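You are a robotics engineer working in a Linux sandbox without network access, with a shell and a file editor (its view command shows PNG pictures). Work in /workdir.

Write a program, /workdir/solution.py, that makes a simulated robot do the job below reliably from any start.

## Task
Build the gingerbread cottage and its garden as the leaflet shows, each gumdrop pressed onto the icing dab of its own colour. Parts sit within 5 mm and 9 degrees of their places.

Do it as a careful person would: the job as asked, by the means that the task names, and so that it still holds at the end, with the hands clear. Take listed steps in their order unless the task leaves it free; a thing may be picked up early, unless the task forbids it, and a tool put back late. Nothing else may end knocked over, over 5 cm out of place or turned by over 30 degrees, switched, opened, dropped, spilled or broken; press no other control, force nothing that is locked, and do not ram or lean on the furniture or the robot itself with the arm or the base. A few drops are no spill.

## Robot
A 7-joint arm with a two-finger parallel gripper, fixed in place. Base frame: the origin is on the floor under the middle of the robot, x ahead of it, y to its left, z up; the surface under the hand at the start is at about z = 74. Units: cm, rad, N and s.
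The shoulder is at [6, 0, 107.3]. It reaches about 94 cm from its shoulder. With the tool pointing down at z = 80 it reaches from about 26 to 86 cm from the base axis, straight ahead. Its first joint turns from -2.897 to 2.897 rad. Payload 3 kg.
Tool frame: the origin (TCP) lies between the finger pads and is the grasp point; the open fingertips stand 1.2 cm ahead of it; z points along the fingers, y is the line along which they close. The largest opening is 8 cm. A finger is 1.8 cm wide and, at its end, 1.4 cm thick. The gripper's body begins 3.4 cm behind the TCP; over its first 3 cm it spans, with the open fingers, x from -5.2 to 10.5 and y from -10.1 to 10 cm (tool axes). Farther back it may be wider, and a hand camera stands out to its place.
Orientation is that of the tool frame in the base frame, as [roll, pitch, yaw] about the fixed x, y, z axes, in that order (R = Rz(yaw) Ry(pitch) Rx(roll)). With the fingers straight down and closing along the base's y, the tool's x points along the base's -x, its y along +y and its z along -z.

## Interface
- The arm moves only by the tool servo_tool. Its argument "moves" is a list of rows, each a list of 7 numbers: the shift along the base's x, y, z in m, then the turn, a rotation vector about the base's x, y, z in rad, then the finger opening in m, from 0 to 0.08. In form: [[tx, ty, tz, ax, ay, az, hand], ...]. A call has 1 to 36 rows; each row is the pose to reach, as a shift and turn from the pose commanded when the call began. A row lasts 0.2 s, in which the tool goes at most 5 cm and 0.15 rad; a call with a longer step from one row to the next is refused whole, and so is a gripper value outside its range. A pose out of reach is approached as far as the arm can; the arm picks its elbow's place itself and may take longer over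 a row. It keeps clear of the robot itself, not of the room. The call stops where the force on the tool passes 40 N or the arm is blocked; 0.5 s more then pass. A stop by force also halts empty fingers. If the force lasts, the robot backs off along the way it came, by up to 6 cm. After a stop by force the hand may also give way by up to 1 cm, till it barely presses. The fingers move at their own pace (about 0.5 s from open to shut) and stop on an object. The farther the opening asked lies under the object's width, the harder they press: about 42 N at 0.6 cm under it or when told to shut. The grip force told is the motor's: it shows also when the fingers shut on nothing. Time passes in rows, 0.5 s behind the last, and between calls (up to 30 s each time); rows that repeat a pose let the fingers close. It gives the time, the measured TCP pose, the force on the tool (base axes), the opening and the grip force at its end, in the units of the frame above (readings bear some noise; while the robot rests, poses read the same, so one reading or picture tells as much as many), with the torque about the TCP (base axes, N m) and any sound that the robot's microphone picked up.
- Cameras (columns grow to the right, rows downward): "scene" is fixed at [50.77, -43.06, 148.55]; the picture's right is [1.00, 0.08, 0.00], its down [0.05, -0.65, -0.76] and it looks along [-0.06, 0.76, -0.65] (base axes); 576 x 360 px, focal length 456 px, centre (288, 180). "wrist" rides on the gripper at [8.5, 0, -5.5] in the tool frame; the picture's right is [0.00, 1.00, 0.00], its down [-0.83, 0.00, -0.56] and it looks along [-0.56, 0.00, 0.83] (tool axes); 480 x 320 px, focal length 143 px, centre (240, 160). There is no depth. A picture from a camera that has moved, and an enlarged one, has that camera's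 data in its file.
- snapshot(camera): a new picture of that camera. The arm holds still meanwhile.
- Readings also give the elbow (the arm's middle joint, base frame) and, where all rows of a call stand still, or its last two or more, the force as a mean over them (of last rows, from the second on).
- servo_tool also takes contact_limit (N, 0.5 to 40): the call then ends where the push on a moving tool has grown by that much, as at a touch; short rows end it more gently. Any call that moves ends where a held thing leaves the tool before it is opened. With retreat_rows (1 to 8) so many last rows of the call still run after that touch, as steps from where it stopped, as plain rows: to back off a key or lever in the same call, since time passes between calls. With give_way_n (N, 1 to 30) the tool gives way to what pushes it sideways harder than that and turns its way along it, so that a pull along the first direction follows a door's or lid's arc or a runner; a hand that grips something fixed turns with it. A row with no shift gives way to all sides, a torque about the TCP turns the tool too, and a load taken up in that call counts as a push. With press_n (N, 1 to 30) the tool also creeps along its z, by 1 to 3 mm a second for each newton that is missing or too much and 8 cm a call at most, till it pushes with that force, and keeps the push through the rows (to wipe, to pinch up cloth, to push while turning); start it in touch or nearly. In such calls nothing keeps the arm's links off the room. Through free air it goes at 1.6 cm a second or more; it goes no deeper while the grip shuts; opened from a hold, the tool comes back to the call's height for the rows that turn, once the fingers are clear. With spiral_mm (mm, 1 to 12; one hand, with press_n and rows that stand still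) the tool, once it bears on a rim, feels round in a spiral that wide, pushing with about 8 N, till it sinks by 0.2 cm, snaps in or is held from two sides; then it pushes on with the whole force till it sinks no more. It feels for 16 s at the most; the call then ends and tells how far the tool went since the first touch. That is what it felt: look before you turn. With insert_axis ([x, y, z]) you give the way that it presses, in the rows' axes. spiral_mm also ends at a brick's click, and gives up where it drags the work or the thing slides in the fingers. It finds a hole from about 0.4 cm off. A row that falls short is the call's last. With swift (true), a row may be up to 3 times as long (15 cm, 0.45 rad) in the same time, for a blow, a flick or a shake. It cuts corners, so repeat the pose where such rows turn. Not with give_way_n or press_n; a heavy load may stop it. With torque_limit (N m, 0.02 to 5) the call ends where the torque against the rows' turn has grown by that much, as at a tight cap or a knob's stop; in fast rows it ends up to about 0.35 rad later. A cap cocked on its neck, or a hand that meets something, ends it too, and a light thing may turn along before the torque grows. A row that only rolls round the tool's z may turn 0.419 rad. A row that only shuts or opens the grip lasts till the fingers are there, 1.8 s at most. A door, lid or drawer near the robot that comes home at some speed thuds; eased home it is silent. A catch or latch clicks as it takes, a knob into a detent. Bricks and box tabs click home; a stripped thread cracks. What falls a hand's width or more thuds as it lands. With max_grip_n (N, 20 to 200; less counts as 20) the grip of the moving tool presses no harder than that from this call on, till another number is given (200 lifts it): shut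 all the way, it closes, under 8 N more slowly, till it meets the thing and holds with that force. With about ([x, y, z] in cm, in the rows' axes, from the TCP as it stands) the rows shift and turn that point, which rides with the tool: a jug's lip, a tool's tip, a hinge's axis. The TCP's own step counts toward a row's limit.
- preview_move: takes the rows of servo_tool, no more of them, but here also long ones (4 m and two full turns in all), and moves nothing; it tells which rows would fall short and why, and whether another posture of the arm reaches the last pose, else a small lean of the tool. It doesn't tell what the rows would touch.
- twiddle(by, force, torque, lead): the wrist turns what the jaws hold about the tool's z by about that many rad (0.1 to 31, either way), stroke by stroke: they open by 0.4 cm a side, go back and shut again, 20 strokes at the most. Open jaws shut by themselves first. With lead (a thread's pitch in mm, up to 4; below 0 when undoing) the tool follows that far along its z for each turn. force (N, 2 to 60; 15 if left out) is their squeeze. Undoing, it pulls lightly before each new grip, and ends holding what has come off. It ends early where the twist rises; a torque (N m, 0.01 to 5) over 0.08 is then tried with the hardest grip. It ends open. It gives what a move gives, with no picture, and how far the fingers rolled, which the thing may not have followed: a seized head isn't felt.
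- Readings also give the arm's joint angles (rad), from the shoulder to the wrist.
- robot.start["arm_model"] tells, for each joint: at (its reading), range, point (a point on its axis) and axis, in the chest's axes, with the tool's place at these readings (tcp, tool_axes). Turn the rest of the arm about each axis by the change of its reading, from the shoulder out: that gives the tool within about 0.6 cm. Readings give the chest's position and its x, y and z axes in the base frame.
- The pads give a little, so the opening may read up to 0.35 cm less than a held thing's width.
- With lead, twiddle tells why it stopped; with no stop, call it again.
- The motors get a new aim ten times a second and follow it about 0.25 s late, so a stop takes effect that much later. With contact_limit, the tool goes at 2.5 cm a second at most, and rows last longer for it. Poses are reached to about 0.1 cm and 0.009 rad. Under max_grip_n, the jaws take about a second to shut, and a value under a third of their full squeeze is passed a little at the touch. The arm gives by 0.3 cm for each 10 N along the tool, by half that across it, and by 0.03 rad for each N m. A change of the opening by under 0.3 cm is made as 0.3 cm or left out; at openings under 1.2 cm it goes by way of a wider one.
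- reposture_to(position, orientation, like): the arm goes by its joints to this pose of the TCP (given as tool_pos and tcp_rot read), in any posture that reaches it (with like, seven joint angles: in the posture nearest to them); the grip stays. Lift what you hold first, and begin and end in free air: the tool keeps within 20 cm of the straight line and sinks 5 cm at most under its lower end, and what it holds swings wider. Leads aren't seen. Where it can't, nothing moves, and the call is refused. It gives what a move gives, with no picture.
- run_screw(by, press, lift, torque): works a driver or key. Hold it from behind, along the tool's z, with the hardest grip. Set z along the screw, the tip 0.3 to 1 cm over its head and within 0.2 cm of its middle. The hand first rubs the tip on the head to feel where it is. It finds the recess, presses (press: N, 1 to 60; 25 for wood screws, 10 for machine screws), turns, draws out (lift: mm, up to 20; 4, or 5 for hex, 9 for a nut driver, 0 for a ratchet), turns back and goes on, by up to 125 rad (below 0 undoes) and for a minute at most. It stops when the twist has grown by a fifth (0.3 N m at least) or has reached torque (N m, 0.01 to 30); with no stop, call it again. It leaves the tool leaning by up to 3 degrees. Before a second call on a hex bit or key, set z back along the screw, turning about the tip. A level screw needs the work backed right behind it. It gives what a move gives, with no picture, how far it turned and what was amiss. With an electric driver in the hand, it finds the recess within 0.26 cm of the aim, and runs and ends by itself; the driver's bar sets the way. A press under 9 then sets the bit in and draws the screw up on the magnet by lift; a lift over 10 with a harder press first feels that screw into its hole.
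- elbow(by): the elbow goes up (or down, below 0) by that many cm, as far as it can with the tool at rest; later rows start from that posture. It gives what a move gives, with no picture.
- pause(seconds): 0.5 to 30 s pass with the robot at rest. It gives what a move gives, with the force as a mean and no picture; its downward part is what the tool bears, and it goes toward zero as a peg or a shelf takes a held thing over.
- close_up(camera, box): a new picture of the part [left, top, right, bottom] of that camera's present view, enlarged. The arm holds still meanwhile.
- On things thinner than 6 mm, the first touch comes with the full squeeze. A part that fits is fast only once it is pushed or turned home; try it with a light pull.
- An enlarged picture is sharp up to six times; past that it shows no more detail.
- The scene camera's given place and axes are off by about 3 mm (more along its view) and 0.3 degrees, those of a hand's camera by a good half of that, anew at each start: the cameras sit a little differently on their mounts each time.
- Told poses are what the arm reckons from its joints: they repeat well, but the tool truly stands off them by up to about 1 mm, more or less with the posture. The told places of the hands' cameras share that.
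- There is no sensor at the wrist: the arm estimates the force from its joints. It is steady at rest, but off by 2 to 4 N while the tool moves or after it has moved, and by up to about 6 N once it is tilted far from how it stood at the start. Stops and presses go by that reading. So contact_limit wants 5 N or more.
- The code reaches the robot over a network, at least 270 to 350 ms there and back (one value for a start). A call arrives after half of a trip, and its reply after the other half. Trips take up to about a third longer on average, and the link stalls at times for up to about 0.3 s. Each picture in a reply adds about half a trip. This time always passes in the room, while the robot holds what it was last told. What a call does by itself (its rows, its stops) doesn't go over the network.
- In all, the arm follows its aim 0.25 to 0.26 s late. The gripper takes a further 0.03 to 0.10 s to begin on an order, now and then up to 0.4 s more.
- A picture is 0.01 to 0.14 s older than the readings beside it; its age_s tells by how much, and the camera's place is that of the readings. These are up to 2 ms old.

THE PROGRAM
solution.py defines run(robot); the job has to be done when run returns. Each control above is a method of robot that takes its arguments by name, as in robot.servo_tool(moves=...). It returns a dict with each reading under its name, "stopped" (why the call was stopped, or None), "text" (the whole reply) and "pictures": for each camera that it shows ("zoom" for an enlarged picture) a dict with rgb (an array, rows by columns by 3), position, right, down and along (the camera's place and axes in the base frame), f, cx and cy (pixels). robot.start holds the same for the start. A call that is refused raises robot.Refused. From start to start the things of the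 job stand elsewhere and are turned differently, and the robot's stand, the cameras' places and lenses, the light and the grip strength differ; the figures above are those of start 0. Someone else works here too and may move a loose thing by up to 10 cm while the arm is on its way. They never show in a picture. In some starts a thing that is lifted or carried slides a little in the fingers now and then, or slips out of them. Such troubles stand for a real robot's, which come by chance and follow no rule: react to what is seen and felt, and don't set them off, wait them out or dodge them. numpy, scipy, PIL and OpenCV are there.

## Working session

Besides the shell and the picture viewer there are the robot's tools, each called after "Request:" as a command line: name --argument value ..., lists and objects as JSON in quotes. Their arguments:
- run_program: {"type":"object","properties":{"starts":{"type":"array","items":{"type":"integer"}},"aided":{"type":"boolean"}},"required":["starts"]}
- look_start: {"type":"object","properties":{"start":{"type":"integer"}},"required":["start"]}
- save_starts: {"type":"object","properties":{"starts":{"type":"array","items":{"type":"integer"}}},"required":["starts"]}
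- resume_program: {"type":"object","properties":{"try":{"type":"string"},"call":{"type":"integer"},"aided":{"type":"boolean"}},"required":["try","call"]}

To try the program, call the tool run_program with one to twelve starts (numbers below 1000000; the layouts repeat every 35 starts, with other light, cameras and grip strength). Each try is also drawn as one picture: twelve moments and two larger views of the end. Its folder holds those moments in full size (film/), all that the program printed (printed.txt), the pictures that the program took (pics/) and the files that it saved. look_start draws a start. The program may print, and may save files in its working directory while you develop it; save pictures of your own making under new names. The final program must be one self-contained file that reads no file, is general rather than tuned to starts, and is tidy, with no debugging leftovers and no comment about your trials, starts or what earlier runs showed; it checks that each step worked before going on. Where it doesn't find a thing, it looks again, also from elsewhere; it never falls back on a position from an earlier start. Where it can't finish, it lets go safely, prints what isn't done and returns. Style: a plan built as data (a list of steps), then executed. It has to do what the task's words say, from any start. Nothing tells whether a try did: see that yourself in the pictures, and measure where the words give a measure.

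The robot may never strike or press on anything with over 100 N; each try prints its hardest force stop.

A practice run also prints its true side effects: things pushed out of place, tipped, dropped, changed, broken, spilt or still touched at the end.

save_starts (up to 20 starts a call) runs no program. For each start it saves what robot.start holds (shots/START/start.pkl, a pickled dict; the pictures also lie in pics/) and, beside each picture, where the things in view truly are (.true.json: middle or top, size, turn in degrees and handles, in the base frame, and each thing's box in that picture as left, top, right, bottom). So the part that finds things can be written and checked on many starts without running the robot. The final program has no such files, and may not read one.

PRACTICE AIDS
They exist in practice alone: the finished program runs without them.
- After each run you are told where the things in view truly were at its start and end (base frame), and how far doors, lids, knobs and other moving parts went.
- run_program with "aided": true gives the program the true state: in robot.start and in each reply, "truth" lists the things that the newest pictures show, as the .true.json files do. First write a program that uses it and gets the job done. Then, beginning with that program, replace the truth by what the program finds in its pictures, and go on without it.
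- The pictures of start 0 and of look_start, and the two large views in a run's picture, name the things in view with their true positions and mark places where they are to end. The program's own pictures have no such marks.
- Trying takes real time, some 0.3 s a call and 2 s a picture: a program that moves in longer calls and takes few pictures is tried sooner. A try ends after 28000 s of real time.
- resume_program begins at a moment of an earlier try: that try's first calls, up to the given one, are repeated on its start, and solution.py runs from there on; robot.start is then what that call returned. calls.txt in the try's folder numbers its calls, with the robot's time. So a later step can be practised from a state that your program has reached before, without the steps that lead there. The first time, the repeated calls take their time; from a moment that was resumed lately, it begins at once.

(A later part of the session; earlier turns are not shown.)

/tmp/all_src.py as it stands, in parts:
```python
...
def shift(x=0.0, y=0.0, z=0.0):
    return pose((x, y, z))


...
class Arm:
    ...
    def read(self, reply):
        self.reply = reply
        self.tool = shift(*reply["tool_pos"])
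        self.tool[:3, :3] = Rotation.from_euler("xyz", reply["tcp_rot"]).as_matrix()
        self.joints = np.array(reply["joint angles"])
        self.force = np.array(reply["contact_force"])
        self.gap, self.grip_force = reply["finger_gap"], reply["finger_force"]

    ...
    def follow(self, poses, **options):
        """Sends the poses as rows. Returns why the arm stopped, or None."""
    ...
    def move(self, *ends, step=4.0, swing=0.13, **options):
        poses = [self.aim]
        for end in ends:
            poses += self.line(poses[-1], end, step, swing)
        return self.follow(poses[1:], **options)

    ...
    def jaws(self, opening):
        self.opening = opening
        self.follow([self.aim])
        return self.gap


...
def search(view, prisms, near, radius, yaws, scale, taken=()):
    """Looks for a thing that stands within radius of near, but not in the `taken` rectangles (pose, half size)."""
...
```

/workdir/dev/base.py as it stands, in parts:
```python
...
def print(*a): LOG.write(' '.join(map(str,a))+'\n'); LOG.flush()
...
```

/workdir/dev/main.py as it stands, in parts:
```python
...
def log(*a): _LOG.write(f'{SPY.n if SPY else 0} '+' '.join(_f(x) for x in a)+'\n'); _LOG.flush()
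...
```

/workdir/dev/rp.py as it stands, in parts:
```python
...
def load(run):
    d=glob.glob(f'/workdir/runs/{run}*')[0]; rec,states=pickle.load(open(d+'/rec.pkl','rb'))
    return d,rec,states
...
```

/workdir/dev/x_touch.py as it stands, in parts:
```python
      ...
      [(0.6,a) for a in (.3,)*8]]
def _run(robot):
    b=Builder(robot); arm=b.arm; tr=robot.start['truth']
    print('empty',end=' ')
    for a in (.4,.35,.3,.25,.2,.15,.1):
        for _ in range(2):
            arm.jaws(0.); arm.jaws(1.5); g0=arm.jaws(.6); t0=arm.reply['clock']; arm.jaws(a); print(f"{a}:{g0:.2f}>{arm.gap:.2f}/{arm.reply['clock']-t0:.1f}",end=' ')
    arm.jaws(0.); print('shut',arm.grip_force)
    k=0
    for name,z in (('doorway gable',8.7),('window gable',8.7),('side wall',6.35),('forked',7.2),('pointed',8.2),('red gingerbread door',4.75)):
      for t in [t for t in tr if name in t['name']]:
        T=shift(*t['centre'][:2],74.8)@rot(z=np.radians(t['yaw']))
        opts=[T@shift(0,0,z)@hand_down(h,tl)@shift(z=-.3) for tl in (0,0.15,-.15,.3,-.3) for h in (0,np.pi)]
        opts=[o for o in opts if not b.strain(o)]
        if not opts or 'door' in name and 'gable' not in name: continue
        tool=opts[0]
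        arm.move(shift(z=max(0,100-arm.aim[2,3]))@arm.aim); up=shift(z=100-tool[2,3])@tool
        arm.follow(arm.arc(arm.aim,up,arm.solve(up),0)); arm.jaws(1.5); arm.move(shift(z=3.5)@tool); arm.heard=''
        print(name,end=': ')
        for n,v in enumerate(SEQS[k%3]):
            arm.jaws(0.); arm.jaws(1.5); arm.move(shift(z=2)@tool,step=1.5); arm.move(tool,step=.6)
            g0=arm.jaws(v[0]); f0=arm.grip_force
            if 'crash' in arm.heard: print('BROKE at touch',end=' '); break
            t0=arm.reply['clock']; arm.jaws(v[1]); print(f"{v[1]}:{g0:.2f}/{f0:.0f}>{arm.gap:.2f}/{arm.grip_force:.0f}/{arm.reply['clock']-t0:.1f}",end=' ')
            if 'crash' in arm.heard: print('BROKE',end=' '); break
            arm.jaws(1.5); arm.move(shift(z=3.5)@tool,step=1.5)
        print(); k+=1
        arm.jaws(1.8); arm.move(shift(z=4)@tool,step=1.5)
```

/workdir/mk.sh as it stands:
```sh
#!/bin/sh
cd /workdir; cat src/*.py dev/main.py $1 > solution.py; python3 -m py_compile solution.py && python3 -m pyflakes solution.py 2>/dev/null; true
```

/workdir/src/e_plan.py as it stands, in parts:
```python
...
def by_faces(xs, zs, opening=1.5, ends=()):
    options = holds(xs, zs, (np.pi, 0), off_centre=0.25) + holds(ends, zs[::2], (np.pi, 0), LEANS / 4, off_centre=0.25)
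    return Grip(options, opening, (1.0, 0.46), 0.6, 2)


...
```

Request:
run_program --starts '[146,144]' --aided true

```text
start 146: the program ran to its end; ended at 192 s after 129 calls; force stops 0; side effects: gb wall0 broken; gb gable0 broken; gb wall1 broken; gb gable1 broken; gb tree0 broken; gb tree1 broken; picture: runs/078_start146/film.png
truly, at the start (base frame, cm): iced cake board middle [70.0, 0.0, 75.1], turned -90.0 degrees; gingerbread side wall middle [74.9, 25.5, 78.2], turned -2.0 degrees; doorway gable middle [75.1, 33.1, 79.7], turned -2.0 degrees; gingerbread roof panel middle [57.9, 25.5, 75.0], turned -130.0 degrees; gingerbread fence middle [77.9, -20.6, 76.9], turned -3.0 degrees; gingerbread side wall middle [74.8, 21.7, 78.2], turned -2.0 degrees; window gable middle [75.0, 29.3, 79.7], turned -2.0 degrees; gingerbread roof panel middle [61.5, 51.3, 75.0], turned 39.0 degrees; gingerbread fence middle [77.7, -24.2, 76.9], turned -3.0 degrees; forked tree half middle [77.2, -35.0, 78.8], turned -3.0 degrees; pointed tree half middle [77.4, -31.4, 79.1], turned -3.0 degrees; red gingerbread door middle [77.6, -27.8, 77.3], turned -3.0 degrees; wafer roll middle [58.7, -18.9, 74.7], turned 99.0 degrees; red gumdrop middle [62.9, -30.2, 75.5], turned -71.0 degrees; yellow gumdrop middle [61.5, -39.4, 75.5], turned -123.0 degrees; green gumdrop middle [69.7, -24.8, 75.5], turned -116.0 degrees
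truly, at the end (base frame, cm): iced cake board middle [70.0, 0.0, 75.1], turned -90.0 degrees; gingerbread side wall middle [-915.0, -1430.0, -5996.6], turned -2.0 degrees; doorway gable middle [-1015.0, -1430.0, -5995.1], turned -2.0 degrees; gingerbread roof panel middle [57.9, 25.5, 75.0], turned -130.0 degrees; gingerbread fence middle [77.9, -20.6, 76.9], turned -3.0 degrees; gingerbread side wall middle [74.8, 21.7, 78.2], turned -2.0 degrees; window gable middle [-1415.0, -1430.0, -5995.1], turned -2.0 degrees; gingerbread roof panel middle [61.5, 51.3, 75.0], turned 39.0 degrees; gingerbread fence middle [77.7, -24.2, 76.9], turned -3.0 degrees; forked tree half middle [77.2, -35.0, 78.8], turned -3.0 degrees; pointed tree half middle [77.4, -31.4, 79.1], turned -3.0 degrees; red gingerbread door middle [77.6, -27.8, 77.3], turned -3.0 degrees; wafer roll middle [58.7, -18.9, 74.7], turned 99.0 degrees; green gumdrop middle [69.7, -24.8, 75.5], turned -116.0 degrees; purple gumdrop middle [86.8, -18.9, 75.0], turned -144.0 degrees; narrow slotted block middle [77.6, -27.8, 75.0], turned -93.0 degrees
empty 0.4:0.61>0.37/1.4 0.4:0.61>0.41/1.3 0.35:0.61>0.41/1.6 0.35:0.61>0.41/1.6 0.3:0.61>0.20/1.9 0.3:0.61>0.37/1.6 0.25:0.61>0.20/2.1 0.25:0.61>0.20/1.9 0.2:0.61>0.14/2.4 0.2:0.61>0.20/2.1 0.15:0.61>0.00/1.1 0.15:0.61>0.00/1.2 0.1:0.61>0.00/1.2 0.1:0.61>0.00/1.2 shut 19.6
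doorway gable: 0.3:0.61/1>0.75/21/1.9 BROKE 
window gable: 0.2:0.61/0>0.20/0/1.5 BROKE 
side wall: 0.3:0.61/0>0.20/0/1.5 BROKE 
side wall: 0.3:0.61/1>0.58/13/1.8 BROKE 
forked: 0.2:0.61/0>0.58/15/1.7 BROKE 
pointed: 0.3:0.61/0>0.58/12/1.8 BROKE

start 144: the program ran to its end; ended at 175 s after 129 calls; force stops 0; side effects: gb wall0 broken; gb gable0 broken; gb wall1 broken; gb gable1 broken; gb tree0 broken; gb tree1 broken; picture: runs/078_start144/film.png
truly, at the start (base frame, cm): iced cake board middle [50.1, 36.3, 75.1], turned -42.0 degrees; gingerbread side wall middle [38.7, 62.1, 78.2], turned 64.0 degrees; doorway gable middle [31.8, 65.5, 79.7], turned 64.0 degrees; gingerbread roof panel middle [22.6, 48.0, 75.0], turned 160.0 degrees; gingerbread fence middle [71.4, 26.8, 76.9], turned 53.0 degrees; gingerbread side wall middle [42.1, 60.5, 78.2], turned 64.0 degrees; window gable middle [35.2, 63.8, 79.7], turned 64.0 degrees; gingerbread roof panel middle [25.6, 77.7, 75.0], turned -52.0 degrees; gingerbread fence middle [74.3, 24.6, 76.9], turned 53.0 degrees; forked tree half middle [82.9, 18.0, 78.8], turned 53.0 degrees; pointed tree half middle [80.0, 20.2, 79.1], turned 53.0 degrees; red gingerbread door middle [77.2, 22.4, 77.3], turned 53.0 degrees; wafer roll middle [62.1, 1.1, 74.7], turned -13.0 degrees; red gumdrop middle [67.6, 14.8, 75.5], turned 154.0 degrees; yellow gumdrop middle [74.2, 6.9, 75.0], turned 21.0 degrees; green gumdrop middle [77.9, 1.0, 75.0], turned -113.0 degrees
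truly, at the end (base frame, cm): iced cake board middle [50.1, 36.3, 75.1], turned -42.0 degrees; gingerbread side wall middle [364.2, -1672.3, -5996.6], turned 64.0 degrees; doorway gable middle [293.4, -1743.0, -5995.1], turned 64.0 degrees; gingerbread roof panel middle [22.6, 48.0, 75.0], turned 160.0 degrees; gingerbread fence middle [71.4, 26.7, 76.9], turned 53.0 degrees; gingerbread side wall middle [42.1, 60.5, 78.2], turned 64.0 degrees; window gable middle [10.6, -2025.9, -5995.1], turned 64.0 degrees; gingerbread roof panel middle [25.6, 77.7, 75.0], turned -52.0 degrees; gingerbread fence middle [74.3, 24.6, 76.9], turned 53.0 degrees; forked tree half middle [82.9, 18.0, 78.8], turned 53.0 degrees; pointed tree half middle [80.0, 20.3, 79.1], turned 53.0 degrees; red gingerbread door middle [77.2, 22.4, 77.3], turned 53.0 degrees; red gumdrop middle [67.6, 14.8, 75.5], turned 154.0 degrees; green gumdrop middle [77.9, 1.0, 75.0], turned -113.0 degrees; narrow slotted block middle [77.2, 22.4, 75.0], turned -37.0 degrees; blue sweet tile middle [65.3, 15.1, 74.5], turned -41.0 degrees
empty 0.4:0.59>0.40/1.5 0.4:0.59>0.40/1.3 0.35:0.59>0.40/1.5 0.35:0.59>0.40/1.5 0.3:0.59>0.22/2.0 0.3:0.59>0.34/1.6 0.25:0.59>1.08/1.5 0.25:0.59>1.08/1.5 0.2:0.59>0.19/2.0 0.2:0.59>0.19/1.8 0.15:0.59>0.00/1.3 0.15:0.59>0.00/1.0 0.1:0.59>0.00/1.2 0.1:0.59>0.00/1.0 shut 35.0
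doorway gable: 0.3:0.59/0>1.18/45/1.5 BROKE 
window gable: 0.2:0.59/0>0.19/0/1.4 BROKE 
side wall: 0.3:0.62/0>0.19/0/1.5 BROKE 
side wall: 0.3:0.59/0>0.56/14/1.8 BROKE 
forked: 0.2:0.59/0>0.56/23/1.7 BROKE 
pointed: 0.3:0.59/0>0.59/18/1.8 BROKE
```

```bash
cd /workdir && head -c 1200 runs/051_start119/printed.txt; python3 - <<'EOF'
s=open('dev/x_touch.py').read()
a=s.index('SEQS='); b=s.index('def _run')
s=s[:a]+'''SEQS=[[(0.6,0,20)]*5,[(0.6,0,200)]*3,[(0.6,0.15,20)]*5]
'''+s[b:]
a=s.index("    print('empty'"); b=s.index("    arm.jaws(0.); print('shut'")
s=s[:a]+s[b:]
s=s.replace("arm.jaws(v[1]); print","arm.opening=v[1]; arm.follow([arm.aim],max_grip_n=v[2]); print").replace('f"{v[1]}:','f"{v[1:]}:')
s=s.replace("            arm.jaws(1.5); arm.move(shift(z=3.5)@tool,step=1.5)","            arm.opening=1.5; arm.follow([arm.aim],max_grip_n=200); arm.move(shift(z=3.5)@tool,step=1.5)")
s=s.replace("arm.jaws(1.8); arm.move","arm.opening=1.8; arm.follow([arm.aim],max_grip_n=200); arm.move")
open('dev/x_touch.py','w').write(s)
EOF
./mk.sh dev/x_touch.py
```

```text
forked tree closeA ok 0.48 8/0.0 8/-0.1 8/0.1 8/0.1 8/0.1 8/-0.3 8/0.4 8/-0.1
pointed tree closeC BROKE 0.00 23/-0.1 23/-0.1
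fence closeA BROKE 0.04 8/-0.4 9/-0.1 21/-0.1 8/-0.4 9/-0.1 21/-0.1
fence closeC BROKE 0.00 19/0.0 19/0.0
wall closeA ok 0.48 8/-0.5 8/-0.1 8/-0.1 8/0.4 8/0.3 8/0.3 8/-0.2 8/-0.1
wall closeC BROKE 0.00 19/0.0 19/0.0
```

Request:
run_program --starts '[146]' --aided true

```text
start 146: the program ran to its end; ended at 120 s after 80 calls; force stops 0; side effects: gb wall0 broken; gb gable0 broken; gb wall1 broken; gb gable1 broken; gb tree0 broken; gb tree1 broken; picture: runs/079_start146/film.png
truly, at the start (base frame, cm): iced cake board middle [70.0, 0.0, 75.1], turned -90.0 degrees; gingerbread side wall middle [74.9, 25.5, 78.2], turned -2.0 degrees; doorway gable middle [75.1, 33.1, 79.7], turned -2.0 degrees; gingerbread roof panel middle [57.9, 25.5, 75.0], turned -130.0 degrees; gingerbread fence middle [77.9, -20.6, 76.9], turned -3.0 degrees; gingerbread side wall middle [74.8, 21.7, 78.2], turned -2.0 degrees; window gable middle [75.0, 29.3, 79.7], turned -2.0 degrees; gingerbread roof panel middle [61.5, 51.3, 75.0], turned 39.0 degrees; gingerbread fence middle [77.7, -24.2, 76.9], turned -3.0 degrees; forked tree half middle [77.2, -35.0, 78.8], turned -3.0 degrees; pointed tree half middle [77.4, -31.4, 79.1], turned -3.0 degrees; red gingerbread door middle [77.6, -27.8, 77.3], turned -3.0 degrees; wafer roll middle [58.7, -18.9, 74.7], turned 99.0 degrees; red gumdrop middle [62.9, -30.2, 75.5], turned -71.0 degrees; yellow gumdrop middle [61.5, -39.4, 75.5], turned -123.0 degrees; green gumdrop middle [69.7, -24.8, 75.5], turned -116.0 degrees
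truly, at the end (base frame, cm): iced cake board middle [70.0, 0.0, 75.1], turned -90.0 degrees; gingerbread side wall middle [-915.0, -1430.0, -5996.6], turned -2.0 degrees; doorway gable middle [-1015.0, -1430.0, -5995.1], turned -2.0 degrees; gingerbread roof panel middle [57.9, 25.5, 75.0], turned -130.0 degrees; gingerbread fence middle [77.9, -20.6, 76.9], turned -3.0 degrees; gingerbread side wall middle [74.8, 21.7, 78.2], turned -2.0 degrees; window gable middle [-1415.0, -1430.1, -5995.1], turned -3.0 degrees; gingerbread roof panel middle [61.5, 51.3, 75.0], turned 39.0 degrees; gingerbread fence middle [77.7, -24.2, 76.9], turned -3.0 degrees; forked tree half middle [77.2, -35.0, 78.8], turned -3.0 degrees; pointed tree half middle [77.4, -31.4, 79.1], turned -3.0 degrees; red gingerbread door middle [77.6, -27.8, 77.3], turned -3.0 degrees; wafer roll middle [58.7, -18.9, 74.7], turned 99.0 degrees; green gumdrop middle [69.7, -24.8, 75.5], turned -116.0 degrees; purple gumdrop middle [86.8, -18.9, 75.0], turned -144.0 degrees; narrow slotted block middle [77.6, -27.8, 75.0], turned -93.0 degrees
shut 17.7
doorway gable: (0, 20):0.61/0>0.78/20/1.6 BROKE 
window gable: BROKE at touch 
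side wall: (0.15, 20):0.54/21>0.54/21/1.0 (0.15, 20):0.61/0>0.00/4/1.4 BROKE 
side wall: (0, 20):0.61/0>0.54/24/1.5 BROKE 
forked: (0, 200):0.61/0>0.58/25/1.3 BROKE 
pointed: (0.15, 20):0.61/1>0.58/24/1.1 BROKE
```

```bash
cd /workdir && cat dev/x_air.py | head -40; for r in runs/03[1-6]* runs/04[6-8]* runs/053* runs/07[0-4]*; do echo "== $r $(head -c 420 $r/printed.txt)"; done 2>/dev/null | cut -c1-450 | head -70
```

```text
def _run(robot):
    def go(*ops,dz=0.):
        t0=go.t; r=robot.servo_tool(moves=[[0,0,dz*(k+1)/100,0,0,0,o/100] for k,o in enumerate(ops)]); go.t=r['clock']
        return f"{r['finger_gap']:.2f}"[1:]+('' if go.t-t0<1.15+.2*len(ops) else f'*{go.t-t0:.1f}')
    go.t=0
    for pre,asks in (((1.5,1.0),(.72,.7,.68,.65,.48,.44,.4,.35,.31)),((1.5,1.1),(.8,.7,.5,.4)),((1.5,),(.9,.72,.7,.68,.64,.6,.5)),((1.5,.8),(.5,.44,.4,.35,.31,.28,.2)),((1.5,.6),(.3,.28,.2,.1,0.))):
        for dz in (0,.05):
            o=f'{pre} dz{dz}: '
            for a in asks:
                o+=f'{a}:'
                for rep in range(2):
                    go(0.); [go(p) for p in pre]; o+=go(a,dz=dz*(-1)**rep)+' '
                o+='| '
            print(o)
== runs/031_start105 
== runs/031_start106 Stopped because the forked tree isn't where it should be. Not done: forked tree, pointed tree, fence, fence, red gumdrop, yellow gumdrop, green gumdrop, purple gumdrop.
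== runs/031_start107 
== runs/031_start108 
== runs/031_start109 
== runs/031_start110 
== runs/032_start106 [0.03 0.   0.02] [-3.14, 0.518, -0.763] [-2.9, 0.2, -2.0] [-0.01, 0.21, 0.0] 0.61 5.3 False [([54.8, 32.9, 79.7], 136.0, 13)]
[0.05 0.02 0.01] [-3.14, 0.466, -0.763] [-2.2, -1.1, -1.9] [-0.14, 0.2, -0.08] 0.61 4.2 False [([54.7, 33.0, 79.7], 136.0, 11)]
[0.07 0.06 0.07] [-3.138, 0.411, -0.763] [-2.3, -0.8, -1.4] [-0.04, 0.14, -0.09] 0.61 4.2 False [([54.6, 33.1, 79.7], 136.0, 7)]
[0.07 0.06 0.08] [3.138, 0.372, -0.76
== runs/033_start106 clock: 511.8
tool_pos: [54.24, 33.47, 82.37]
tcp_rot: [-3.138, 0.3, -0.766]
contact_force: [-2.3, -0.8, -0.2]
ft_torque: [0.0, -0.08, 0.08]
finger_gap: 0.61
finger_force: 4.5
joint angles: [0.698, 0.539, -0.152, 1.991, 0.548, 0.764, -2.238]
elbow: [24.6, 13.99, 130.2]
joints allow a turn about the tool's z of: [4.538, -2.443]
chest position: [-0.01, 0.01, 107.32]
chest axes: [[1.0, 0.0, 0.0], [0.0, 1.0, 0.0], [0.0, 0
== runs/034_start106 
amp 3 [0.707 0.707 0.   ]
-0.02 -0.02 F -1.1 -2.0 -0.6 g 0.61 3.7 | -0.03 0.10 F -1.3 -3.6 -0.6 g 0.61 4.5 | -0.03 0.10 F -1.3 -3.5 -0.8 g 0.61 4.7 | -0.04 -0.02 F -1.1 -2.5 -1.4 g 0.61 4.6 | 
amp 3 [ 0.707 -0.707  0.   ]
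-0.04 -0.02 F -1.4 -2.5 -1.3 g 0.61 3.9 | 0.11 -0.04 F -1.9 -2.3 -1.3 g 0.61 4.3 | 0.11 -0.04 F -1.8 -2.6 -1.6 g 0.61 4.4 | -0.04 -0.04 F -1.9 -2.3 -1.1 g 0.61 4.2 | 
amp 7 [0.707 0.707 0.   ]
-0.0
== runs/035_start106 0 -0.01 -0.01 r3.138 F -1.3 -1.9 -1.0 g 0.61 4.6 | 2 -0.04 -0.15 r3.14 F -0.7 -0.8 -0.9 g 0.61 4.1 | 7 -0.02 -0.26 r3.141 F -0.8 -1.5 -0.8 g 0.81 22.3 | CRASH 7 -0.02 -0.26
== runs/036_start106 forked tree 8.1: 0.00 F0.4 g0.58 4.2 | 0.10 F-0.3 g0.58 4.0 | 0.16 F-0.2 g0.58 4.5 | 0.23 F-0.5 g0.61 4.1 | 0.28 F-0.6 g0.61 4.9 | 0.33 F-0.9 g0.61 5.0 | 0.40 F-1.3 g0.61 4.7 | 0.46 F-0.1 g0.78 21.5 | CRASH
fence 3.2: 0.00 F-0.0 g0.61 4.6 | 0.02 F-1.5 g0.61 4.4 | 0.12 F-1.7 g0.61 4.9 | 0.14 F-1.7 g0.61 4.2 | 0.28 F0.8 g0.75 22.1 | CRASH
fence the fence has slipped out of the fingers
door 4.6: 0.00 F-0.1 g0.58 4.8 | -
== runs/046_start123 208.3 [28.63, 77.52, 83.8] [-3.141, -0.147, 0.586] 1.5
210.1 [28.63, 77.52, 83.82] [-3.141, -0.147, 0.586] [0.5, -0.4, -1.1] [0.01, -0.11, 0.16] 0.6 5.1 
== runs/047_start115 doorway gable BROKE (4, (1.8, 0.46), 0.62, 23.2) 8.3 9.5 8.7 9.0 23.2
window gable BROKE (0, (1.5, 0.46), 0.39, 0.0) 0.0
== runs/047_start119 doorway gable BROKE (0, (1.5, 0.46), 0.61, 37.8) 37.8
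window gable BROKE (4, (1.8, 0.46), 0.4, 0.0) 7.8 7.3 8.0 8.5 0.0
== runs/047_start123 doorway gable ok None 5.1 5.4 5.3 5.2 5.2 5.1 5.0 5.3 5.3
window gable ok None 5.3 5.3 5.3 5.4 5.3 5.2 5.4 5.1 5.2
== runs/047_start127 doorway gable ok None 9.2 8.7 9.0 8.9 8.9 8.9 9.3 8.9 9.1
window gable ok None 8.8 9.0 9.2 9.0 9.2 9.0 8.8 8.9 9.2
== runs/048_start114 (1.5, 0.76) .80>.40 .80>.40 .80>.38* | (1.5, 0.8) .80>.40* .80>.40* .80*>.40 | (1.5, 0.84) .80*>.40 .80>.40 .80>.40* | (1.5, 0.88) .80>.40* .80>.40* .80>.53* | (1.5, 0.92) 1.01>.40 1.01>.40* 1.01>.40 | (1.5, 1.0) >1.01>.40 1.01>.40 1.01*>.40 | (0.8,) .80>.38* .80>.40* .80>.40 | (0.85,) .80>.40* .80>.40* .80>.38 | (0.9,) 1.01>.40 1.01>.40 1.01>.40 | (1.0,) 1.01>.40 1.01>.40 1.01>.40 | (1.1,) 1.09>.40 1.09>.40 1.09>.40
== runs/048_start119 (1.5, 0.76) .79>.39* .79>.40* .79>.39 | (1.5, 0.8) .79>.40 .79>.51* .79>.40* | (1.5, 0.84) .79>.40 .79>.40 .79>.51* | (1.5, 0.88) .79>.39 .79>.40* .79>.40* | (1.5, 0.92) 1.00>.40 1.00>.40 1.00>.40 | (1.5, 1.0) >1.00>.40 1.00>.40 1.00>.40 | (0.8,) .79*>.40* .79*>.40 .79>.40* | (0.85,) .79*>.40* .79>.40* .79>.40* | (0.9,) 1.00>.40 1.00>.40 1.00>.40 | (1.0,) 1.00>.40 1.00>.40 1.00>.40 | (1.1,) 1.09>.40 1.09>.40 1.09>.40
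== runs/048_start123 (1.5, 0.76) .79>.40 .79>.40* .79>.40* | (1.5, 0.8) .79>.51* .79>.51* .79>.40 | (1.5, 0.84) .79>.51* .79>.40 .79>.36* | (1.5, 0.88) .79>.51* .79>.40 .79>.40 | (1.5, 0.92) 1.00>.40 >1.00>.40 1.00>.40 | (1.5, 1.0) 1.00>.40 1.00>.40 1.00>.40 | (0.8,) .79>.38 .79*>.40* .79>.40* | (0.85,) .79>.40* .79>.40* .79>.40* | (0.9,) 1.00>.40 1.00>.40 1.00>.40 | (1.0,) 1.00>.40 1.00>.40 1.00>.40 | (1.1,) 1.09>.40 1.09>.40 1.09>.40 |
== runs/053_start159 (1.5, 1.0) dz0: 0.72:.81*1.5 .81*1.5 | 0.7:.62*1.5 .77*1.6 | 0.68:.62 .64*1.6 | 0.65:.62*1.5 .64*1.7 | 0.48:.40*1.4 .40 | 0.44:.40 .40 | 0.4:.40 .40 | 0.35:.40 .40*1.5 | 0.31:.40 .40 | 
(1.5, 1.0) dz0.05: 0.72:.79*1.6 .68 | 0.7:.68*1.5 .77*1.5 | 0.68:.57*1.4 .59 | 0.65:.57*1.5 .59 | 0.48:.40 .40 | 0.44:.40 .40 | 0.4:.40 .40 | 0.35:.40 .40 | 0.31:.40 .40 | 
(1.5, 1.1) dz0: 0.8:.79*1.5 .81*1.6 | 0.7:.62*1.4 .62*1.5 | 0
== runs/070_start135 (0, 0, -0.3):0.41/0.1 BROKE
== runs/071_start135 (0, 0.1, 0):0.60/5.8 (0, 0.1, 0):0.60/5.5 (0, 0.15, 0):0.60/5.6 (0, 0.2, 0):0.60/5.3 (0, 0.05, 0):0.60/5.7 (0, 0.05, 0):0.60/5.2 (0, 0.3, 0):0.60/5.8 (0, -0.1, 0):0.60/5.4 (0, -0.05, 0):0.60/5.9 (0, 0, 0):0.60/5.5 (0, 0, 0):0.60/5.0 (0, 0, 0):0.60/5.0
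== runs/072_start135 111 -10 8 -8 -3 -4 5 -8 -2 -12 -6 -2 -9 3 -3 5 4 -2 9 3 7 -4 1 -7 12 -6
== runs/073_start135 90 -0/-0.043/-0.043 1/0.045/0.045 3/-0.046/0.046 2/0.047/-0.047 4/-0.049/-0.049
== runs/074_start135 38 1/0.000/0.014/5.0 -1/0.000/0.015/5.5 1/0.000/0.017/5.3 CRASH at down 3/0.000/-0.018/0.0
```

```bash
cd /workdir && sed -n 108,116p runs/077_start146/calls.txt | cut -c1-200; sed -n 26,33p runs/068_start135/calls.txt | cut -c1-200; cat dev/x_replay.py
```

```text
108 222.2 s servo_tool
109 224.1 s servo_tool
110 225.3 s servo_tool
111 226.4 s servo_tool
112 226.8 s close_up
113 228.6 s servo_tool
114 233.1 s servo_tool
115 233.6 s close_up
116 235.5 s servo_tool
26 70.0 s servo_tool
27 71.2 s servo_tool
28 72.4 s servo_tool
29 73.7 s servo_tool
30 75.3 s servo_tool
31 76.5 s servo_tool
32 79.6 s servo_tool
import sys
from rp import *
run,n,ks=sys.argv[1],int(sys.argv[2]),sys.argv[3]
d,rec,st=load(run)
kw=rec[n][1]
print(np.round(np.array(kw['moves'])*[100,100,100,1,1,1,100],3))
open('/workdir/solution.py','w').write(f'''
import numpy as np
from scipy.spatial.transform import Rotation as R
ROWS=np.array({kw['moves']})
OPT={ {a:b for a,b in kw.items() if a!='moves'} }
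def run(robot):
    base=np.array([0.]*7); k0=0
    for k in {ks}:
        rows=ROWS[k0:k].copy(); rows[:,:3]-=base[:3]; rows[:,3:6]=(R.from_rotvec(rows[:,3:6])*R.from_rotvec(base[3:6]).inv()).as_rotvec()
        a=robot.servo_tool(moves=rows.tolist(),**OPT); base=ROWS[k-1]; k0=k
        print(k,a['tool_pos'],a['tcp_rot'],a['contact_force'],a['ft_torque'],a['finger_gap'],a['finger_force'],'crash' in a['text'],a['stopped'])
        z=robot.close_up(camera='scene',box=[200,110,400,235])
        print([(t['name'],t['centre'],t['yaw'],t.get('tilt')) for t in z.get('truth',[]) if 'door' in t['name'] or 'board' in t['name']])
        if 'crash' in a['text'] or a['stopped']: break
''')
```

```bash
cd /workdir && cat > solution.py <<'EOF'
def run(robot):
    t=robot.start['clock']
    def go(*ops):
        nonlocal t
        r=robot.servo_tool(moves=[[0,0,0,0,0,0,o/100] for o in ops])
        print(ops,r['finger_gap'],r['finger_force'],round(r['clock']-t,1),'CRASH' if 'crash' in r['text'] else '',end=' | '); t=r['clock']
    go(0.49)
EOF
```

```text
(no output)
```

Request:
resume_program --try "runs/077_start146" --call 110 --aided true

```text
start 146: the program ran to its end; ended at 227 s after 1 calls; force stops 0; side effects: gb gable0 is still touched; picture: runs/080_start146/film.png
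truly, at the start (base frame, cm): iced cake board middle [70.0, 0.0, 75.1], turned -90.0 degrees; gingerbread side wall middle [74.9, 25.5, 78.2], turned -2.0 degrees; doorway gable middle [75.1, 33.1, 79.7], turned -2.0 degrees; gingerbread roof panel middle [57.9, 25.5, 75.0], turned -130.0 degrees; gingerbread fence middle [77.9, -20.6, 76.9], turned -3.0 degrees; gingerbread side wall middle [74.8, 21.7, 78.2], turned -2.0 degrees; window gable middle [75.0, 29.3, 79.7], turned -2.0 degrees; gingerbread roof panel middle [61.5, 51.3, 75.0], turned 39.0 degrees; gingerbread fence middle [77.7, -24.2, 76.9], turned -3.0 degrees; forked tree half middle [77.2, -35.0, 78.8], turned -3.0 degrees; pointed tree half middle [77.4, -31.4, 79.1], turned -3.0 degrees; red gingerbread door middle [77.6, -27.8, 77.3], turned -3.0 degrees; wafer roll middle [58.7, -18.9, 74.7], turned 99.0 degrees; red gumdrop middle [62.9, -30.2, 75.5], turned -71.0 degrees; yellow gumdrop middle [61.5, -39.4, 75.5], turned -123.0 degrees; green gumdrop middle [69.7, -24.8, 75.5], turned -116.0 degrees
truly, at the end (base frame, cm): iced cake board middle [70.0, 0.0, 75.1], turned -90.0 degrees; gingerbread side wall middle [73.5, 0.3, 78.4], turned 0.0 degrees; doorway gable middle [75.1, 33.1, 79.7], turned -1.0 degrees; gingerbread roof panel middle [57.9, 25.5, 75.0], turned -130.0 degrees; gingerbread fence middle [77.9, -20.6, 76.9], turned -3.0 degrees; gingerbread side wall middle [73.5, 8.7, 78.4], turned 0.0 degrees; window gable middle [78.3, 4.5, 80.9], turned 90.0 degrees; gingerbread roof panel middle [61.5, 51.3, 75.0], turned 39.0 degrees; gingerbread fence middle [77.7, -24.2, 76.9], turned -3.0 degrees; forked tree half middle [77.2, -35.0, 78.8], turned -3.0 degrees; pointed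 tree half middle [77.4, -31.4, 79.1], turned -3.0 degrees; red gingerbread door middle [77.6, -27.8, 77.3], turned -3.0 degrees; wafer roll middle [58.7, -18.9, 74.7], turned 99.0 degrees; red gumdrop middle [62.9, -30.2, 75.5], turned -71.0 degrees; yellow gumdrop middle [61.5, -39.4, 75.5], turned -123.0 degrees; green gumdrop middle [69.7, -24.8, 75.5], turned -116.0 degrees
(0.49,) 0.61 4.9 1.3  |
```

Request:
resume_program --try "runs/068_start135" --call 27 --aided true

```text
start 135: the program ran to its end; ended at 73 s after 1 calls; force stops 0; side effects: gb wall1 is still touched; picture: runs/081_start135/film.png
truly, at the start (base frame, cm): iced cake board middle [49.8, 37.0, 75.1], turned -43.0 degrees; gingerbread side wall middle [34.1, 58.1, 78.2], turned 55.0 degrees; doorway gable middle [27.8, 62.4, 79.7], turned 55.0 degrees; gingerbread roof panel middle [19.0, 40.9, 75.0], turned 47.0 degrees; gingerbread fence middle [73.9, 27.3, 76.9], turned 22.0 degrees; gingerbread side wall middle [37.2, 55.9, 78.2], turned 55.0 degrees; window gable middle [30.9, 60.2, 79.7], turned 55.0 degrees; gingerbread roof panel middle [8.4, 54.9, 75.0], turned 110.0 degrees; gingerbread fence middle [75.3, 24.0, 76.9], turned 22.0 degrees; forked tree half middle [79.3, 14.0, 78.8], turned 22.0 degrees; pointed tree half middle [78.0, 17.3, 79.1], turned 22.0 degrees; red gingerbread door middle [76.6, 20.7, 77.3], turned 22.0 degrees; wafer roll middle [41.6, 16.1, 74.7], turned -6.0 degrees; red gumdrop middle [81.0, 4.3, 75.0], turned -13.0 degrees; yellow gumdrop middle [60.4, -2.7, 75.0], turned 173.0 degrees; green gumdrop middle [60.3, 21.7, 75.0], turned -101.0 degrees
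truly, at the end (base frame, cm): iced cake board middle [49.8, 37.0, 75.1], turned -43.0 degrees; gingerbread side wall middle [34.1, 58.1, 78.2], turned 55.0 degrees; doorway gable middle [27.8, 62.4, 79.7], turned 55.0 degrees; gingerbread roof panel middle [19.0, 40.9, 75.0], turned 47.0 degrees; gingerbread fence middle [73.9, 27.3, 76.9], turned 22.0 degrees; gingerbread side wall middle [37.2, 55.9, 78.2], turned 55.0 degrees; window gable middle [30.9, 60.2, 79.7], turned 55.0 degrees; gingerbread roof panel middle [8.4, 54.9, 75.0], turned 110.0 degrees; gingerbread fence middle [75.3, 24.0, 76.9], turned 22.0 degrees; forked tree half middle [79.3, 14.0, 78.8], turned 22.0 degrees; pointed tree half middle [78.0, 17.3, 79.1], turned 22.0 degrees; red gingerbread door middle [76.6, 20.7, 77.3], turned 22.0 degrees; wafer roll middle [41.6, 16.1, 74.7], turned -6.0 degrees; red gumdrop middle [81.0, 4.3, 75.0], turned -13.0 degrees; yellow gumdrop middle [60.4, -2.7, 75.0], turned 173.0 degrees; green gumdrop middle [60.3, 21.7, 75.0], turned -101.0 degrees
(0.49,) 0.6 5.6 1.4  |
```

```bash
cd /workdir && sed -i 's/go(0.49)/go(0.46)/' solution.py
```

```text
(no output)
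```

Request:
resume_program --try "runs/077_start146" --call 110 --aided true

```text
start 146: the program ran to its end; ended at 227 s after 1 calls; force stops 0; side effects: gb gable0 broken; bit~0/0 is still touched; picture: runs/082_start146/film.png
truly, at the start (base frame, cm): iced cake board middle [70.0, 0.0, 75.1], turned -90.0 degrees; gingerbread side wall middle [74.9, 25.5, 78.2], turned -2.0 degrees; doorway gable middle [75.1, 33.1, 79.7], turned -2.0 degrees; gingerbread roof panel middle [57.9, 25.5, 75.0], turned -130.0 degrees; gingerbread fence middle [77.9, -20.6, 76.9], turned -3.0 degrees; gingerbread side wall middle [74.8, 21.7, 78.2], turned -2.0 degrees; window gable middle [75.0, 29.3, 79.7], turned -2.0 degrees; gingerbread roof panel middle [61.5, 51.3, 75.0], turned 39.0 degrees; gingerbread fence middle [77.7, -24.2, 76.9], turned -3.0 degrees; forked tree half middle [77.2, -35.0, 78.8], turned -3.0 degrees; pointed tree half middle [77.4, -31.4, 79.1], turned -3.0 degrees; red gingerbread door middle [77.6, -27.8, 77.3], turned -3.0 degrees; wafer roll middle [58.7, -18.9, 74.7], turned 99.0 degrees; red gumdrop middle [62.9, -30.2, 75.5], turned -71.0 degrees; yellow gumdrop middle [61.5, -39.4, 75.5], turned -123.0 degrees; green gumdrop middle [69.7, -24.8, 75.5], turned -116.0 degrees
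truly, at the end (base frame, cm): iced cake board middle [70.0, 0.0, 75.1], turned -90.0 degrees; gingerbread side wall middle [73.5, 0.3, 78.4], turned 0.0 degrees; doorway gable middle [-1015.0, -1430.0, -5995.1], turned -2.0 degrees; gingerbread roof panel middle [57.9, 25.5, 75.0], turned -130.0 degrees; gingerbread fence middle [77.9, -20.6, 76.9], turned -3.0 degrees; gingerbread side wall middle [73.5, 8.7, 78.4], turned 0.0 degrees; window gable middle [78.3, 4.5, 80.9], turned 90.0 degrees; gingerbread roof panel middle [61.5, 51.3, 75.0], turned 39.0 degrees; gingerbread fence middle [77.7, -24.2, 76.9], turned -3.0 degrees; forked tree half middle [77.2, -35.0, 78.8], turned -3.0 degrees; pointed tree half middle [77.4, -31.4, 79.1], turned -3.0 degrees; red gingerbread door middle [77.6, -27.8, 77.3], turned -3.0 degrees; wafer roll middle [58.7, -18.9, 74.7], turned 99.0 degrees; red gumdrop middle [62.9, -30.2, 75.5], turned -71.0 degrees; yellow gumdrop middle [61.5, -39.4, 75.5], turned -123.0 degrees; green gumdrop middle [69.7, -24.8, 75.5], turned -116.0 degrees
(0.46,) 0.65 23.8 1.1 CRASH |
```

```bash
cd /workdir && sed -i 's/opening, (1.0, 0.46), 0.6, 2)/opening, (1.0, 0.485), 0.6, 2)/' src/e_plan.py && grep -n "0.485" src/e_plan.py && cd dev && cat > sl.py <<'EOF'
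import sys,glob,pickle,re,numpy as np
tot=0
for d in sorted(glob.glob('/workdir/runs/0[3-9]*')+glob.glob('/workdir/runs/1*')):
    try: rec,st=pickle.load(open(d+'/rec.pkl','rb')); L=open(d+'/log.txt').read().split('\n')
    except Exception: continue
    if not any('survey' in l for l in L): continue
    part=None; out=[]; ng=0
    for l in L:
        w=l.split()
        if len(w)<2: continue
        if w[1]=='===': part=' '.join(w[3:w.index('clock')])
        if w[1]=='choose': ch=l[l.index('['):]
        if w[1]=='gripped': g=int(w[0]); ng+=1; seen=False
        if (w[1]=='STOP' and 'left the tool' in l):
            n=int(w[0]); r=rec[n][2]; p0=np.array(rec[g][2]['tool_pos']); 
            out.append(f"   {n} SLIP {part} {ch} call+{n-g} {re.search(r'row [0-9]+',l).group()} d={np.round(np.array(r['tool_pos'])-p0,1)} t={r['clock']-rec[g][2]['clock']:.1f}")
        if w[1]=='slid' and not seen: seen=True; out.append(f"   {w[0]} slid {part} {float(w[3]):.2f} {ch}")
        if w[1]=='gauge' and abs(float(w[3]))>.15: out.append(f"   {w[0]} gauge {part} {float(w[3]):.2f} {ch}")
    tot+=ng
    if out: print(d[-12:],ng); print('\n'.join(out))
print(tot)
EOF
python3 sl.py
```

```text
23:    return Grip(options, opening, (1.0, 0.485), 0.6, 2)Traceback (most recent call last):
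  File "/workdir/dev/sl.py", line 17, in <module>
    if w[1]=='slid' and not seen: seen=True; out.append(f"   {w[0]} slid {part} {float(w[3]):.2f} {ch}")
                                                                                 ~~~~~^^^^^^
ValueError: could not convert string to float: '[0.0'
```

```bash
cd /workdir/dev && sed -i "s/if w\[1\]=='slid' and not seen:/if w[1]=='slid' and not seen and w[3][0]!='[':/" sl.py && python3 sl.py | sed 's/\[0.0 0.0/[/; s/\[0.0 -0.0/[/' | cut -c1-130
```

```text
/030_start70 15
   188 SLIP wafer [ 1.6] -0.0 1.0 call+2 row 1 d=[0.  0.  3.7] t=2.4
   200 SLIP wafer [ 1.6] -0.0 1.0 call+2 row 5 d=[-0.   0.  12.9] t=3.3
031_start107 18
   239 SLIP pointed tree [ 8.5] -0.0 1.0 call+1 row 4 d=[0.  0.  3.3] t=1.5
036_start106 6
   95 SLIP None [ 4.4] -0.0 1.0 call+1 row 4 d=[-0.   0.   3.5] t=1.9
038_start111 1
   29 slid wall 0.72 [ 7.05] -0.0 1.0
038_start112 8
   51 slid wall 0.72 [ 7.05] -0.0 1.0
   76 SLIP door [-0.689 0.0 5.537] 0.296 0.955 call+1 row 4 d=[-0.   0.   3.3] t=1.5
   104 slid door -0.42 [-0.689 0.0 5.537] 0.296 0.955
   154 SLIP fence [1.63 -0.0 4.17] -0.435 0.9 call+1 row 4 d=[-0.   0.   3.5] t=1.6
038_start113 12
   82 slid door 0.82 [0.73 -0.0 5.52] -0.435 0.9
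   169 slid door -0.60 [0.689 -0.0 5.537] -0.296 0.955
   226 slid forked tree 0.68 [-0.0 0.0 7.9] -0.0 -1.0
   283 slid fence -0.25 [1.63 -0.0 4.17] -0.435 0.9
038_start114 12
   39 slid wall 0.57 [ 7.05] -0.0 1.0
   100 slid wall -0.20 [ 7.05] -0.0 1.0
   155 slid door -0.47 [-0.645 0.0 5.047] 0.149 0.989
   227 slid forked tree -0.17 [-0.0 0.0 7.9] -0.0 -1.0
   262 slid fence -0.33 [1.63 -0.0 4.17] -0.435 0.9
   351 slid fence -0.28 [-0.045 0.0 4.197] 0.149 0.989
   382 slid fence -0.40 [-0.045 0.0 4.197] 0.149 0.989
039_start112 2
   27 SLIP wall [ 7.05] -0.0 1.0 call+1 row 4 d=[-0.  -0.   3.4] t=1.5
040_start112 1
   42 gauge wall 0.24 [ 7.05] -0.0 1.0
040_start114 9
   314 gauge door 0.19 [-0.645 0.0 5.547] 0.149 0.989
   382 gauge fence 0.36 [1.589 -0.0 4.187] -0.296 0.955
041_start112 7
   27 SLIP wall [ 7.05] -0.0 1.0 call+1 row 4 d=[-0.   0.   3.5] t=1.9
   179 gauge door 0.15 [0.689 0.0 5.537] 0.296 -0.955
041_start114 6
   52 SLIP wall [ 7.05] -0.0 1.0 call+1 row 4 d=[-0.1 -0.   3.5] t=1.6
042_start118 17
   258 gauge fence 0.20 [1.589 -0.0 3.937] -0.296 0.955
   287 gauge fence 0.18 [-1.589 0.0 4.187] 0.296 0.955
   310 gauge fence 0.28 [0.839 0.0 4.187] 0.296 -0.955
042_start120 16
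   190 slid wafer 0.15 [2.5 -0.0 1.65] -0.0 1.0
   255 gauge fence 0.15 [0.88 -0.0 3.92] -0.435 0.9
   387 slid purple gumdrop 0.25 [ 1.72] -0.0 1.0
042_start121 13
   222 gauge forked tree 0.16 [-0.0 0.0 7.9] -0.0 -1.0
   259 gauge forked tree 0.22 [-0.0 0.0 7.9] -0.0 -1.0
042_start122 19
   33 gauge wall 0.46 [ 7.05] -0.0 1.0
   233 gauge forked tree 0.54 [-0.0 0.0 7.9] -0.0 -1.0
   400 SLIP fence [-1.589 0.0 4.187] 0.296 0.955 call+1 row 4 d=[-0.  -0.1  3.4] t=1.7
043_start122 4
   107 gauge None 0.29 [0.73 -0.0 5.52] -0.435 0.9
045_start127 11
   33 gauge wall 0.85 [ 7.05] -0.0 1.0
045_start132 1
   28 SLIP wall [ 7.05] -0.0 1.0 call+2 row 13 d=[19.5 -9.9  5.5] t=5.2
045_start154 16
   171 slid roof 0.30 [89 2.287] 0.296 -0.0
050_start133 12
   59 SLIP wall [0.169 -0.0 6.598] -0.565 0.825 call+2 row 1 d=[-0.   0.   3.5] t=2.5
050_start136 16
   139 gauge door 0.17 [0.645 0.0 5.547] 0.149 -0.989
   410 slid purple gumdrop 0.17 [ 1.72] -0.0 1.0
050_start159 12
   163 slid roof 0.82 [0.103 -0.0 2.132] -0.343 0.939
   182 slid roof 0.40 [-0.103 0.0 2.132] 0.343 0.939
   226 gauge forked tree 0.60 [-0.0 0.0 7.5] -0.0 -1.0
050_start160 16
   187 slid roof 0.97 [-0.157 0.0 2.106] 0.523 0.853
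   313 gauge fence 0.23 [0.839 -0.0 3.937] -0.296 0.955
050_start162 11
   185 slid roof 0.15 [-0.103 0.0 2.132] 0.343 0.939
050_start167 16
   159 slid roof 0.70 [-0.103 0.0 2.132] 0.343 0.939
   249 slid pointed tree 0.45 [ 8.5] -0.0 1.0Traceback (most recent call last):
  File "/workdir/dev/sl.py", line 15, in <module>
    n=int(w[0]); r=rec[n][2]; p0=np.array(rec[g][2]['tool_pos']);
                                          ~~~^^^
IndexError: list index out of range
```

```bash
cd /workdir/dev && sed -i "s/glob.glob('\/workdir\/runs\/0\[3-9\]\*')/[x for x in glob.glob('\/workdir\/runs\/0[6-9]*') if x.split('\/')[-1][:3]>=(sys.argv[1] if len(sys.argv)>1 else '068')]/; s/if not any('survey' in l for l in L): continue/if not any(' survey ' in l for l in L) or len(rec)<30: continue/" sl.py && python3 sl.py 068 2>&1| sed 's/\[0.0 0.0/[/; s/\[0.0 -0.0/[/' | cut -c1-130
```

```text
068_start130 16
   304 gauge fence 0.18 [0.839 -0.0 3.937] -0.296 0.955
068_start138 16
   165 slid roof 0.28 [-0.103 0.0 2.132] 0.343 0.939
   193 slid roof 0.15 [0.103 -0.0 2.132] -0.343 0.939
077_start142 19
   319 SLIP fence [0.839 0.0 3.937] 0.296 -0.955 call+2 row 4 d=[0.  0.1 3.5] t=2.3
   458 slid green gumdrop 0.23 [ 1.72] -0.0 1.0
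077_start143 16
   225 SLIP roof [-0.103 0.0 2.132] 0.343 0.939 call+1 row 4 d=[ 0.  -0.   3.5] t=1.6
   314 slid pointed tree 0.62 [-0.089 0.0 8.487] -0.296 -0.955
   409 SLIP fence [0.839 -0.0 3.937] -0.296 0.955 call+3 row 17 d=[-6.6  1.   8.7] t=6.4
077_start144 18
   144 gauge door 0.30 [0.645 0.0 5.547] 0.149 -0.989
227
```

```bash
cd /workdir && ./mk.sh && cat dev/rp.py && cat dev/ed.py && grep -h "choose fence\|choose door\|choose forked\|choose pointed\|choose wall" runs/077*/log.txt runs/068*/log.txt | awk '{$1="";print}' | sed 's/choose//; s/-0.0 /0.0 /g' | awk '{k=$0; sub(/ [0-9.]+ \[/," [",k); print k}' | sed 's/\[-/[/; s/\] -/] /; s/ -\(0.9\|1.0\|0.8\)/ \1/' | sort | uniq -c | sort -k2,2 -k1,1nr
```

```text
from lib import *
import json, os
def load(run):
    d=glob.glob(f'/workdir/runs/{run}*')[0]; rec,states=pickle.load(open(d+'/rec.pkl','rb'))
    return d,rec,states
def reply(d,rec,n):
    rep=dict(rec[n][2])
    if n==0: rep['pictures']={k:dict(p,rgb=np.array(Image.open(f'{d}/pics/000_{k}.png').convert('RGB'))) for k,p in rep['pictures'].items()}
    elif rec[n][0]=='close_up':
        f=sorted(glob.glob(d+'/pics/*_zoom.png'),key=lambda f:int(os.path.basename(f).split('_')[0]))[sum(x[0]=='close_up' for x in rec[:n])]
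        rep['pictures']={'zoom':dict(rep['pictures']['zoom'],rgb=np.array(Image.open(f).convert('RGB')))}
    return rep
class Diverged(Exception): pass
class Replay:
    Refused=ValueError
    def __init__(s,run,n=0): s.d,s.rec,s.states=load(run); s.n=n; s.start=reply(s.d,s.rec,0)
    def __getattr__(s,k):
        def g(**kw):
            s.n+=1
            if s.n>=len(s.rec) or s.rec[s.n][0]!=k: raise Diverged(s.n)
            return reply(s.d,s.rec,s.n)
        return g
def _f(x):
    if isinstance(x,(np.ndarray,np.floating,float)): return str(np.round(x,3).tolist()).replace(', ',' ')
    return str(x)
def builder(run,n,quiet=False):
    """Builder at the step that began at or before call n"""
    r=Replay(run); n0=max(k for k in r.states if k<=n); r.n=n0; b=Builder(r)
    idx,things,b.camera.white,b.camera.amend,aim,b.arm.opening=r.states[n0]
    for t,(nm_,c,l) in zip(b.things,things): t.carrier=None if c is None else b.things[c]; t.local=l
    b.arm.read([x for x in r.rec[:n0+1] if x[0]!='close_up'][-1][2]); b.arm.aim=aim
    b.note=(lambda *a:None) if quiet else lambda *a:print(r.n,*map(_f,a))
    return b,r,PLAN[idx]
_C={}
def at(run,n,quiet=True):
    """Builder in the state just after picture n, and that view"""
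    if run not in _C: r=Replay(run); _C[run]=(r,pickle.load(open(r.d+'/shots.pkl','rb')))
    r,shots=_C[run]; b=Builder(r); things,held,b.hold,b.camera.white,b.camera.amend,b.arm.aim,gap=shots[n]; r.n=n
    for t,(nm_,c,l) in zip(b.things,things): t.carrier=None if c is None else b.things[c]; t.local=l
    b.held=None if held is None else b.things[held]; b.arm.read([x for x in r.rec[:n+1] if 'joint angles' in x[2]][-1][2]); b.arm.gap=gap
    b.note=(lambda *a:None) if quiet else lambda *a:print(r.n,*map(_f,a))
    return b,View(reply(r.d,r.rec,n)['pictures']['zoom'],b.camera.white,b.camera.amend,gap)
def shots(run):
    d=glob.glob(f'/workdir/runs/{run}*')[0]; return pickle.load(open(d+'/shots.pkl','rb'))

def edit(path,*pairs):
    path='/workdir/src/'+path; s=open(path).read()
    for a,b in zip(pairs[::2],pairs[1::2]):
        assert a in s,(path,a)
        s=s.replace(a,b,1)
    open(path,'w').write(s)
def between(path,a,b,new):
    path='/workdir/src/'+path; s=open(path).read(); i=s.index(a); j=s.index(b,i); open(path,'w').write(s[:i]+new+s[j:])
A,B,C,D,E,F='a_core.py b_shapes.py c_view.py d_scene.py e_plan.py f_build.py'.split()
      6   door [0.689 0.0 5.537] 0.296 0.955
      5   door [0.769 0.0 5.498] 0.565 0.825
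      3   door [0.645 0.0 5.547] 0.149 0.989
      1   door [0.6 0.0 5.55] 0.0 1.0
     12   doorway gable [0.0 0.0 9.0] 0.0 1.0
      2   doorway gable [0.045 0.0 8.997] 0.149 0.989
      1   doorway gable [0.089 0.0 8.987] 0.296 0.955
     12   fence [0.839 0.0 3.937] 0.296 0.955
      6   fence [0.88 0.0 3.92] 0.435 0.9
      5   fence [1.589 0.0 3.937] 0.296 0.955
      2   fence [1.63 0.0 3.92] 0.435 0.9
      1   fence [0.839 0.0 3.587] 0.296 0.955
      1   fence [0.88 0.0 4.17] 0.435 0.9
      1   fence [2.2 0.0 3.95] 0.0 1.0
     12   forked tree [0.089 0.0 7.487] 0.296 0.955
      3   forked tree [0.0 0.0 7.5] 0.0 1.0
      1   forked tree [0.169 0.0 7.448] 0.565 0.825
     14   pointed tree [0.0 0.0 8.5] 0.0 1.0
      2   pointed tree [0.089 0.0 8.487] 0.296 0.955
     31   wall [0.169 0.0 6.598] 0.565 0.825
```

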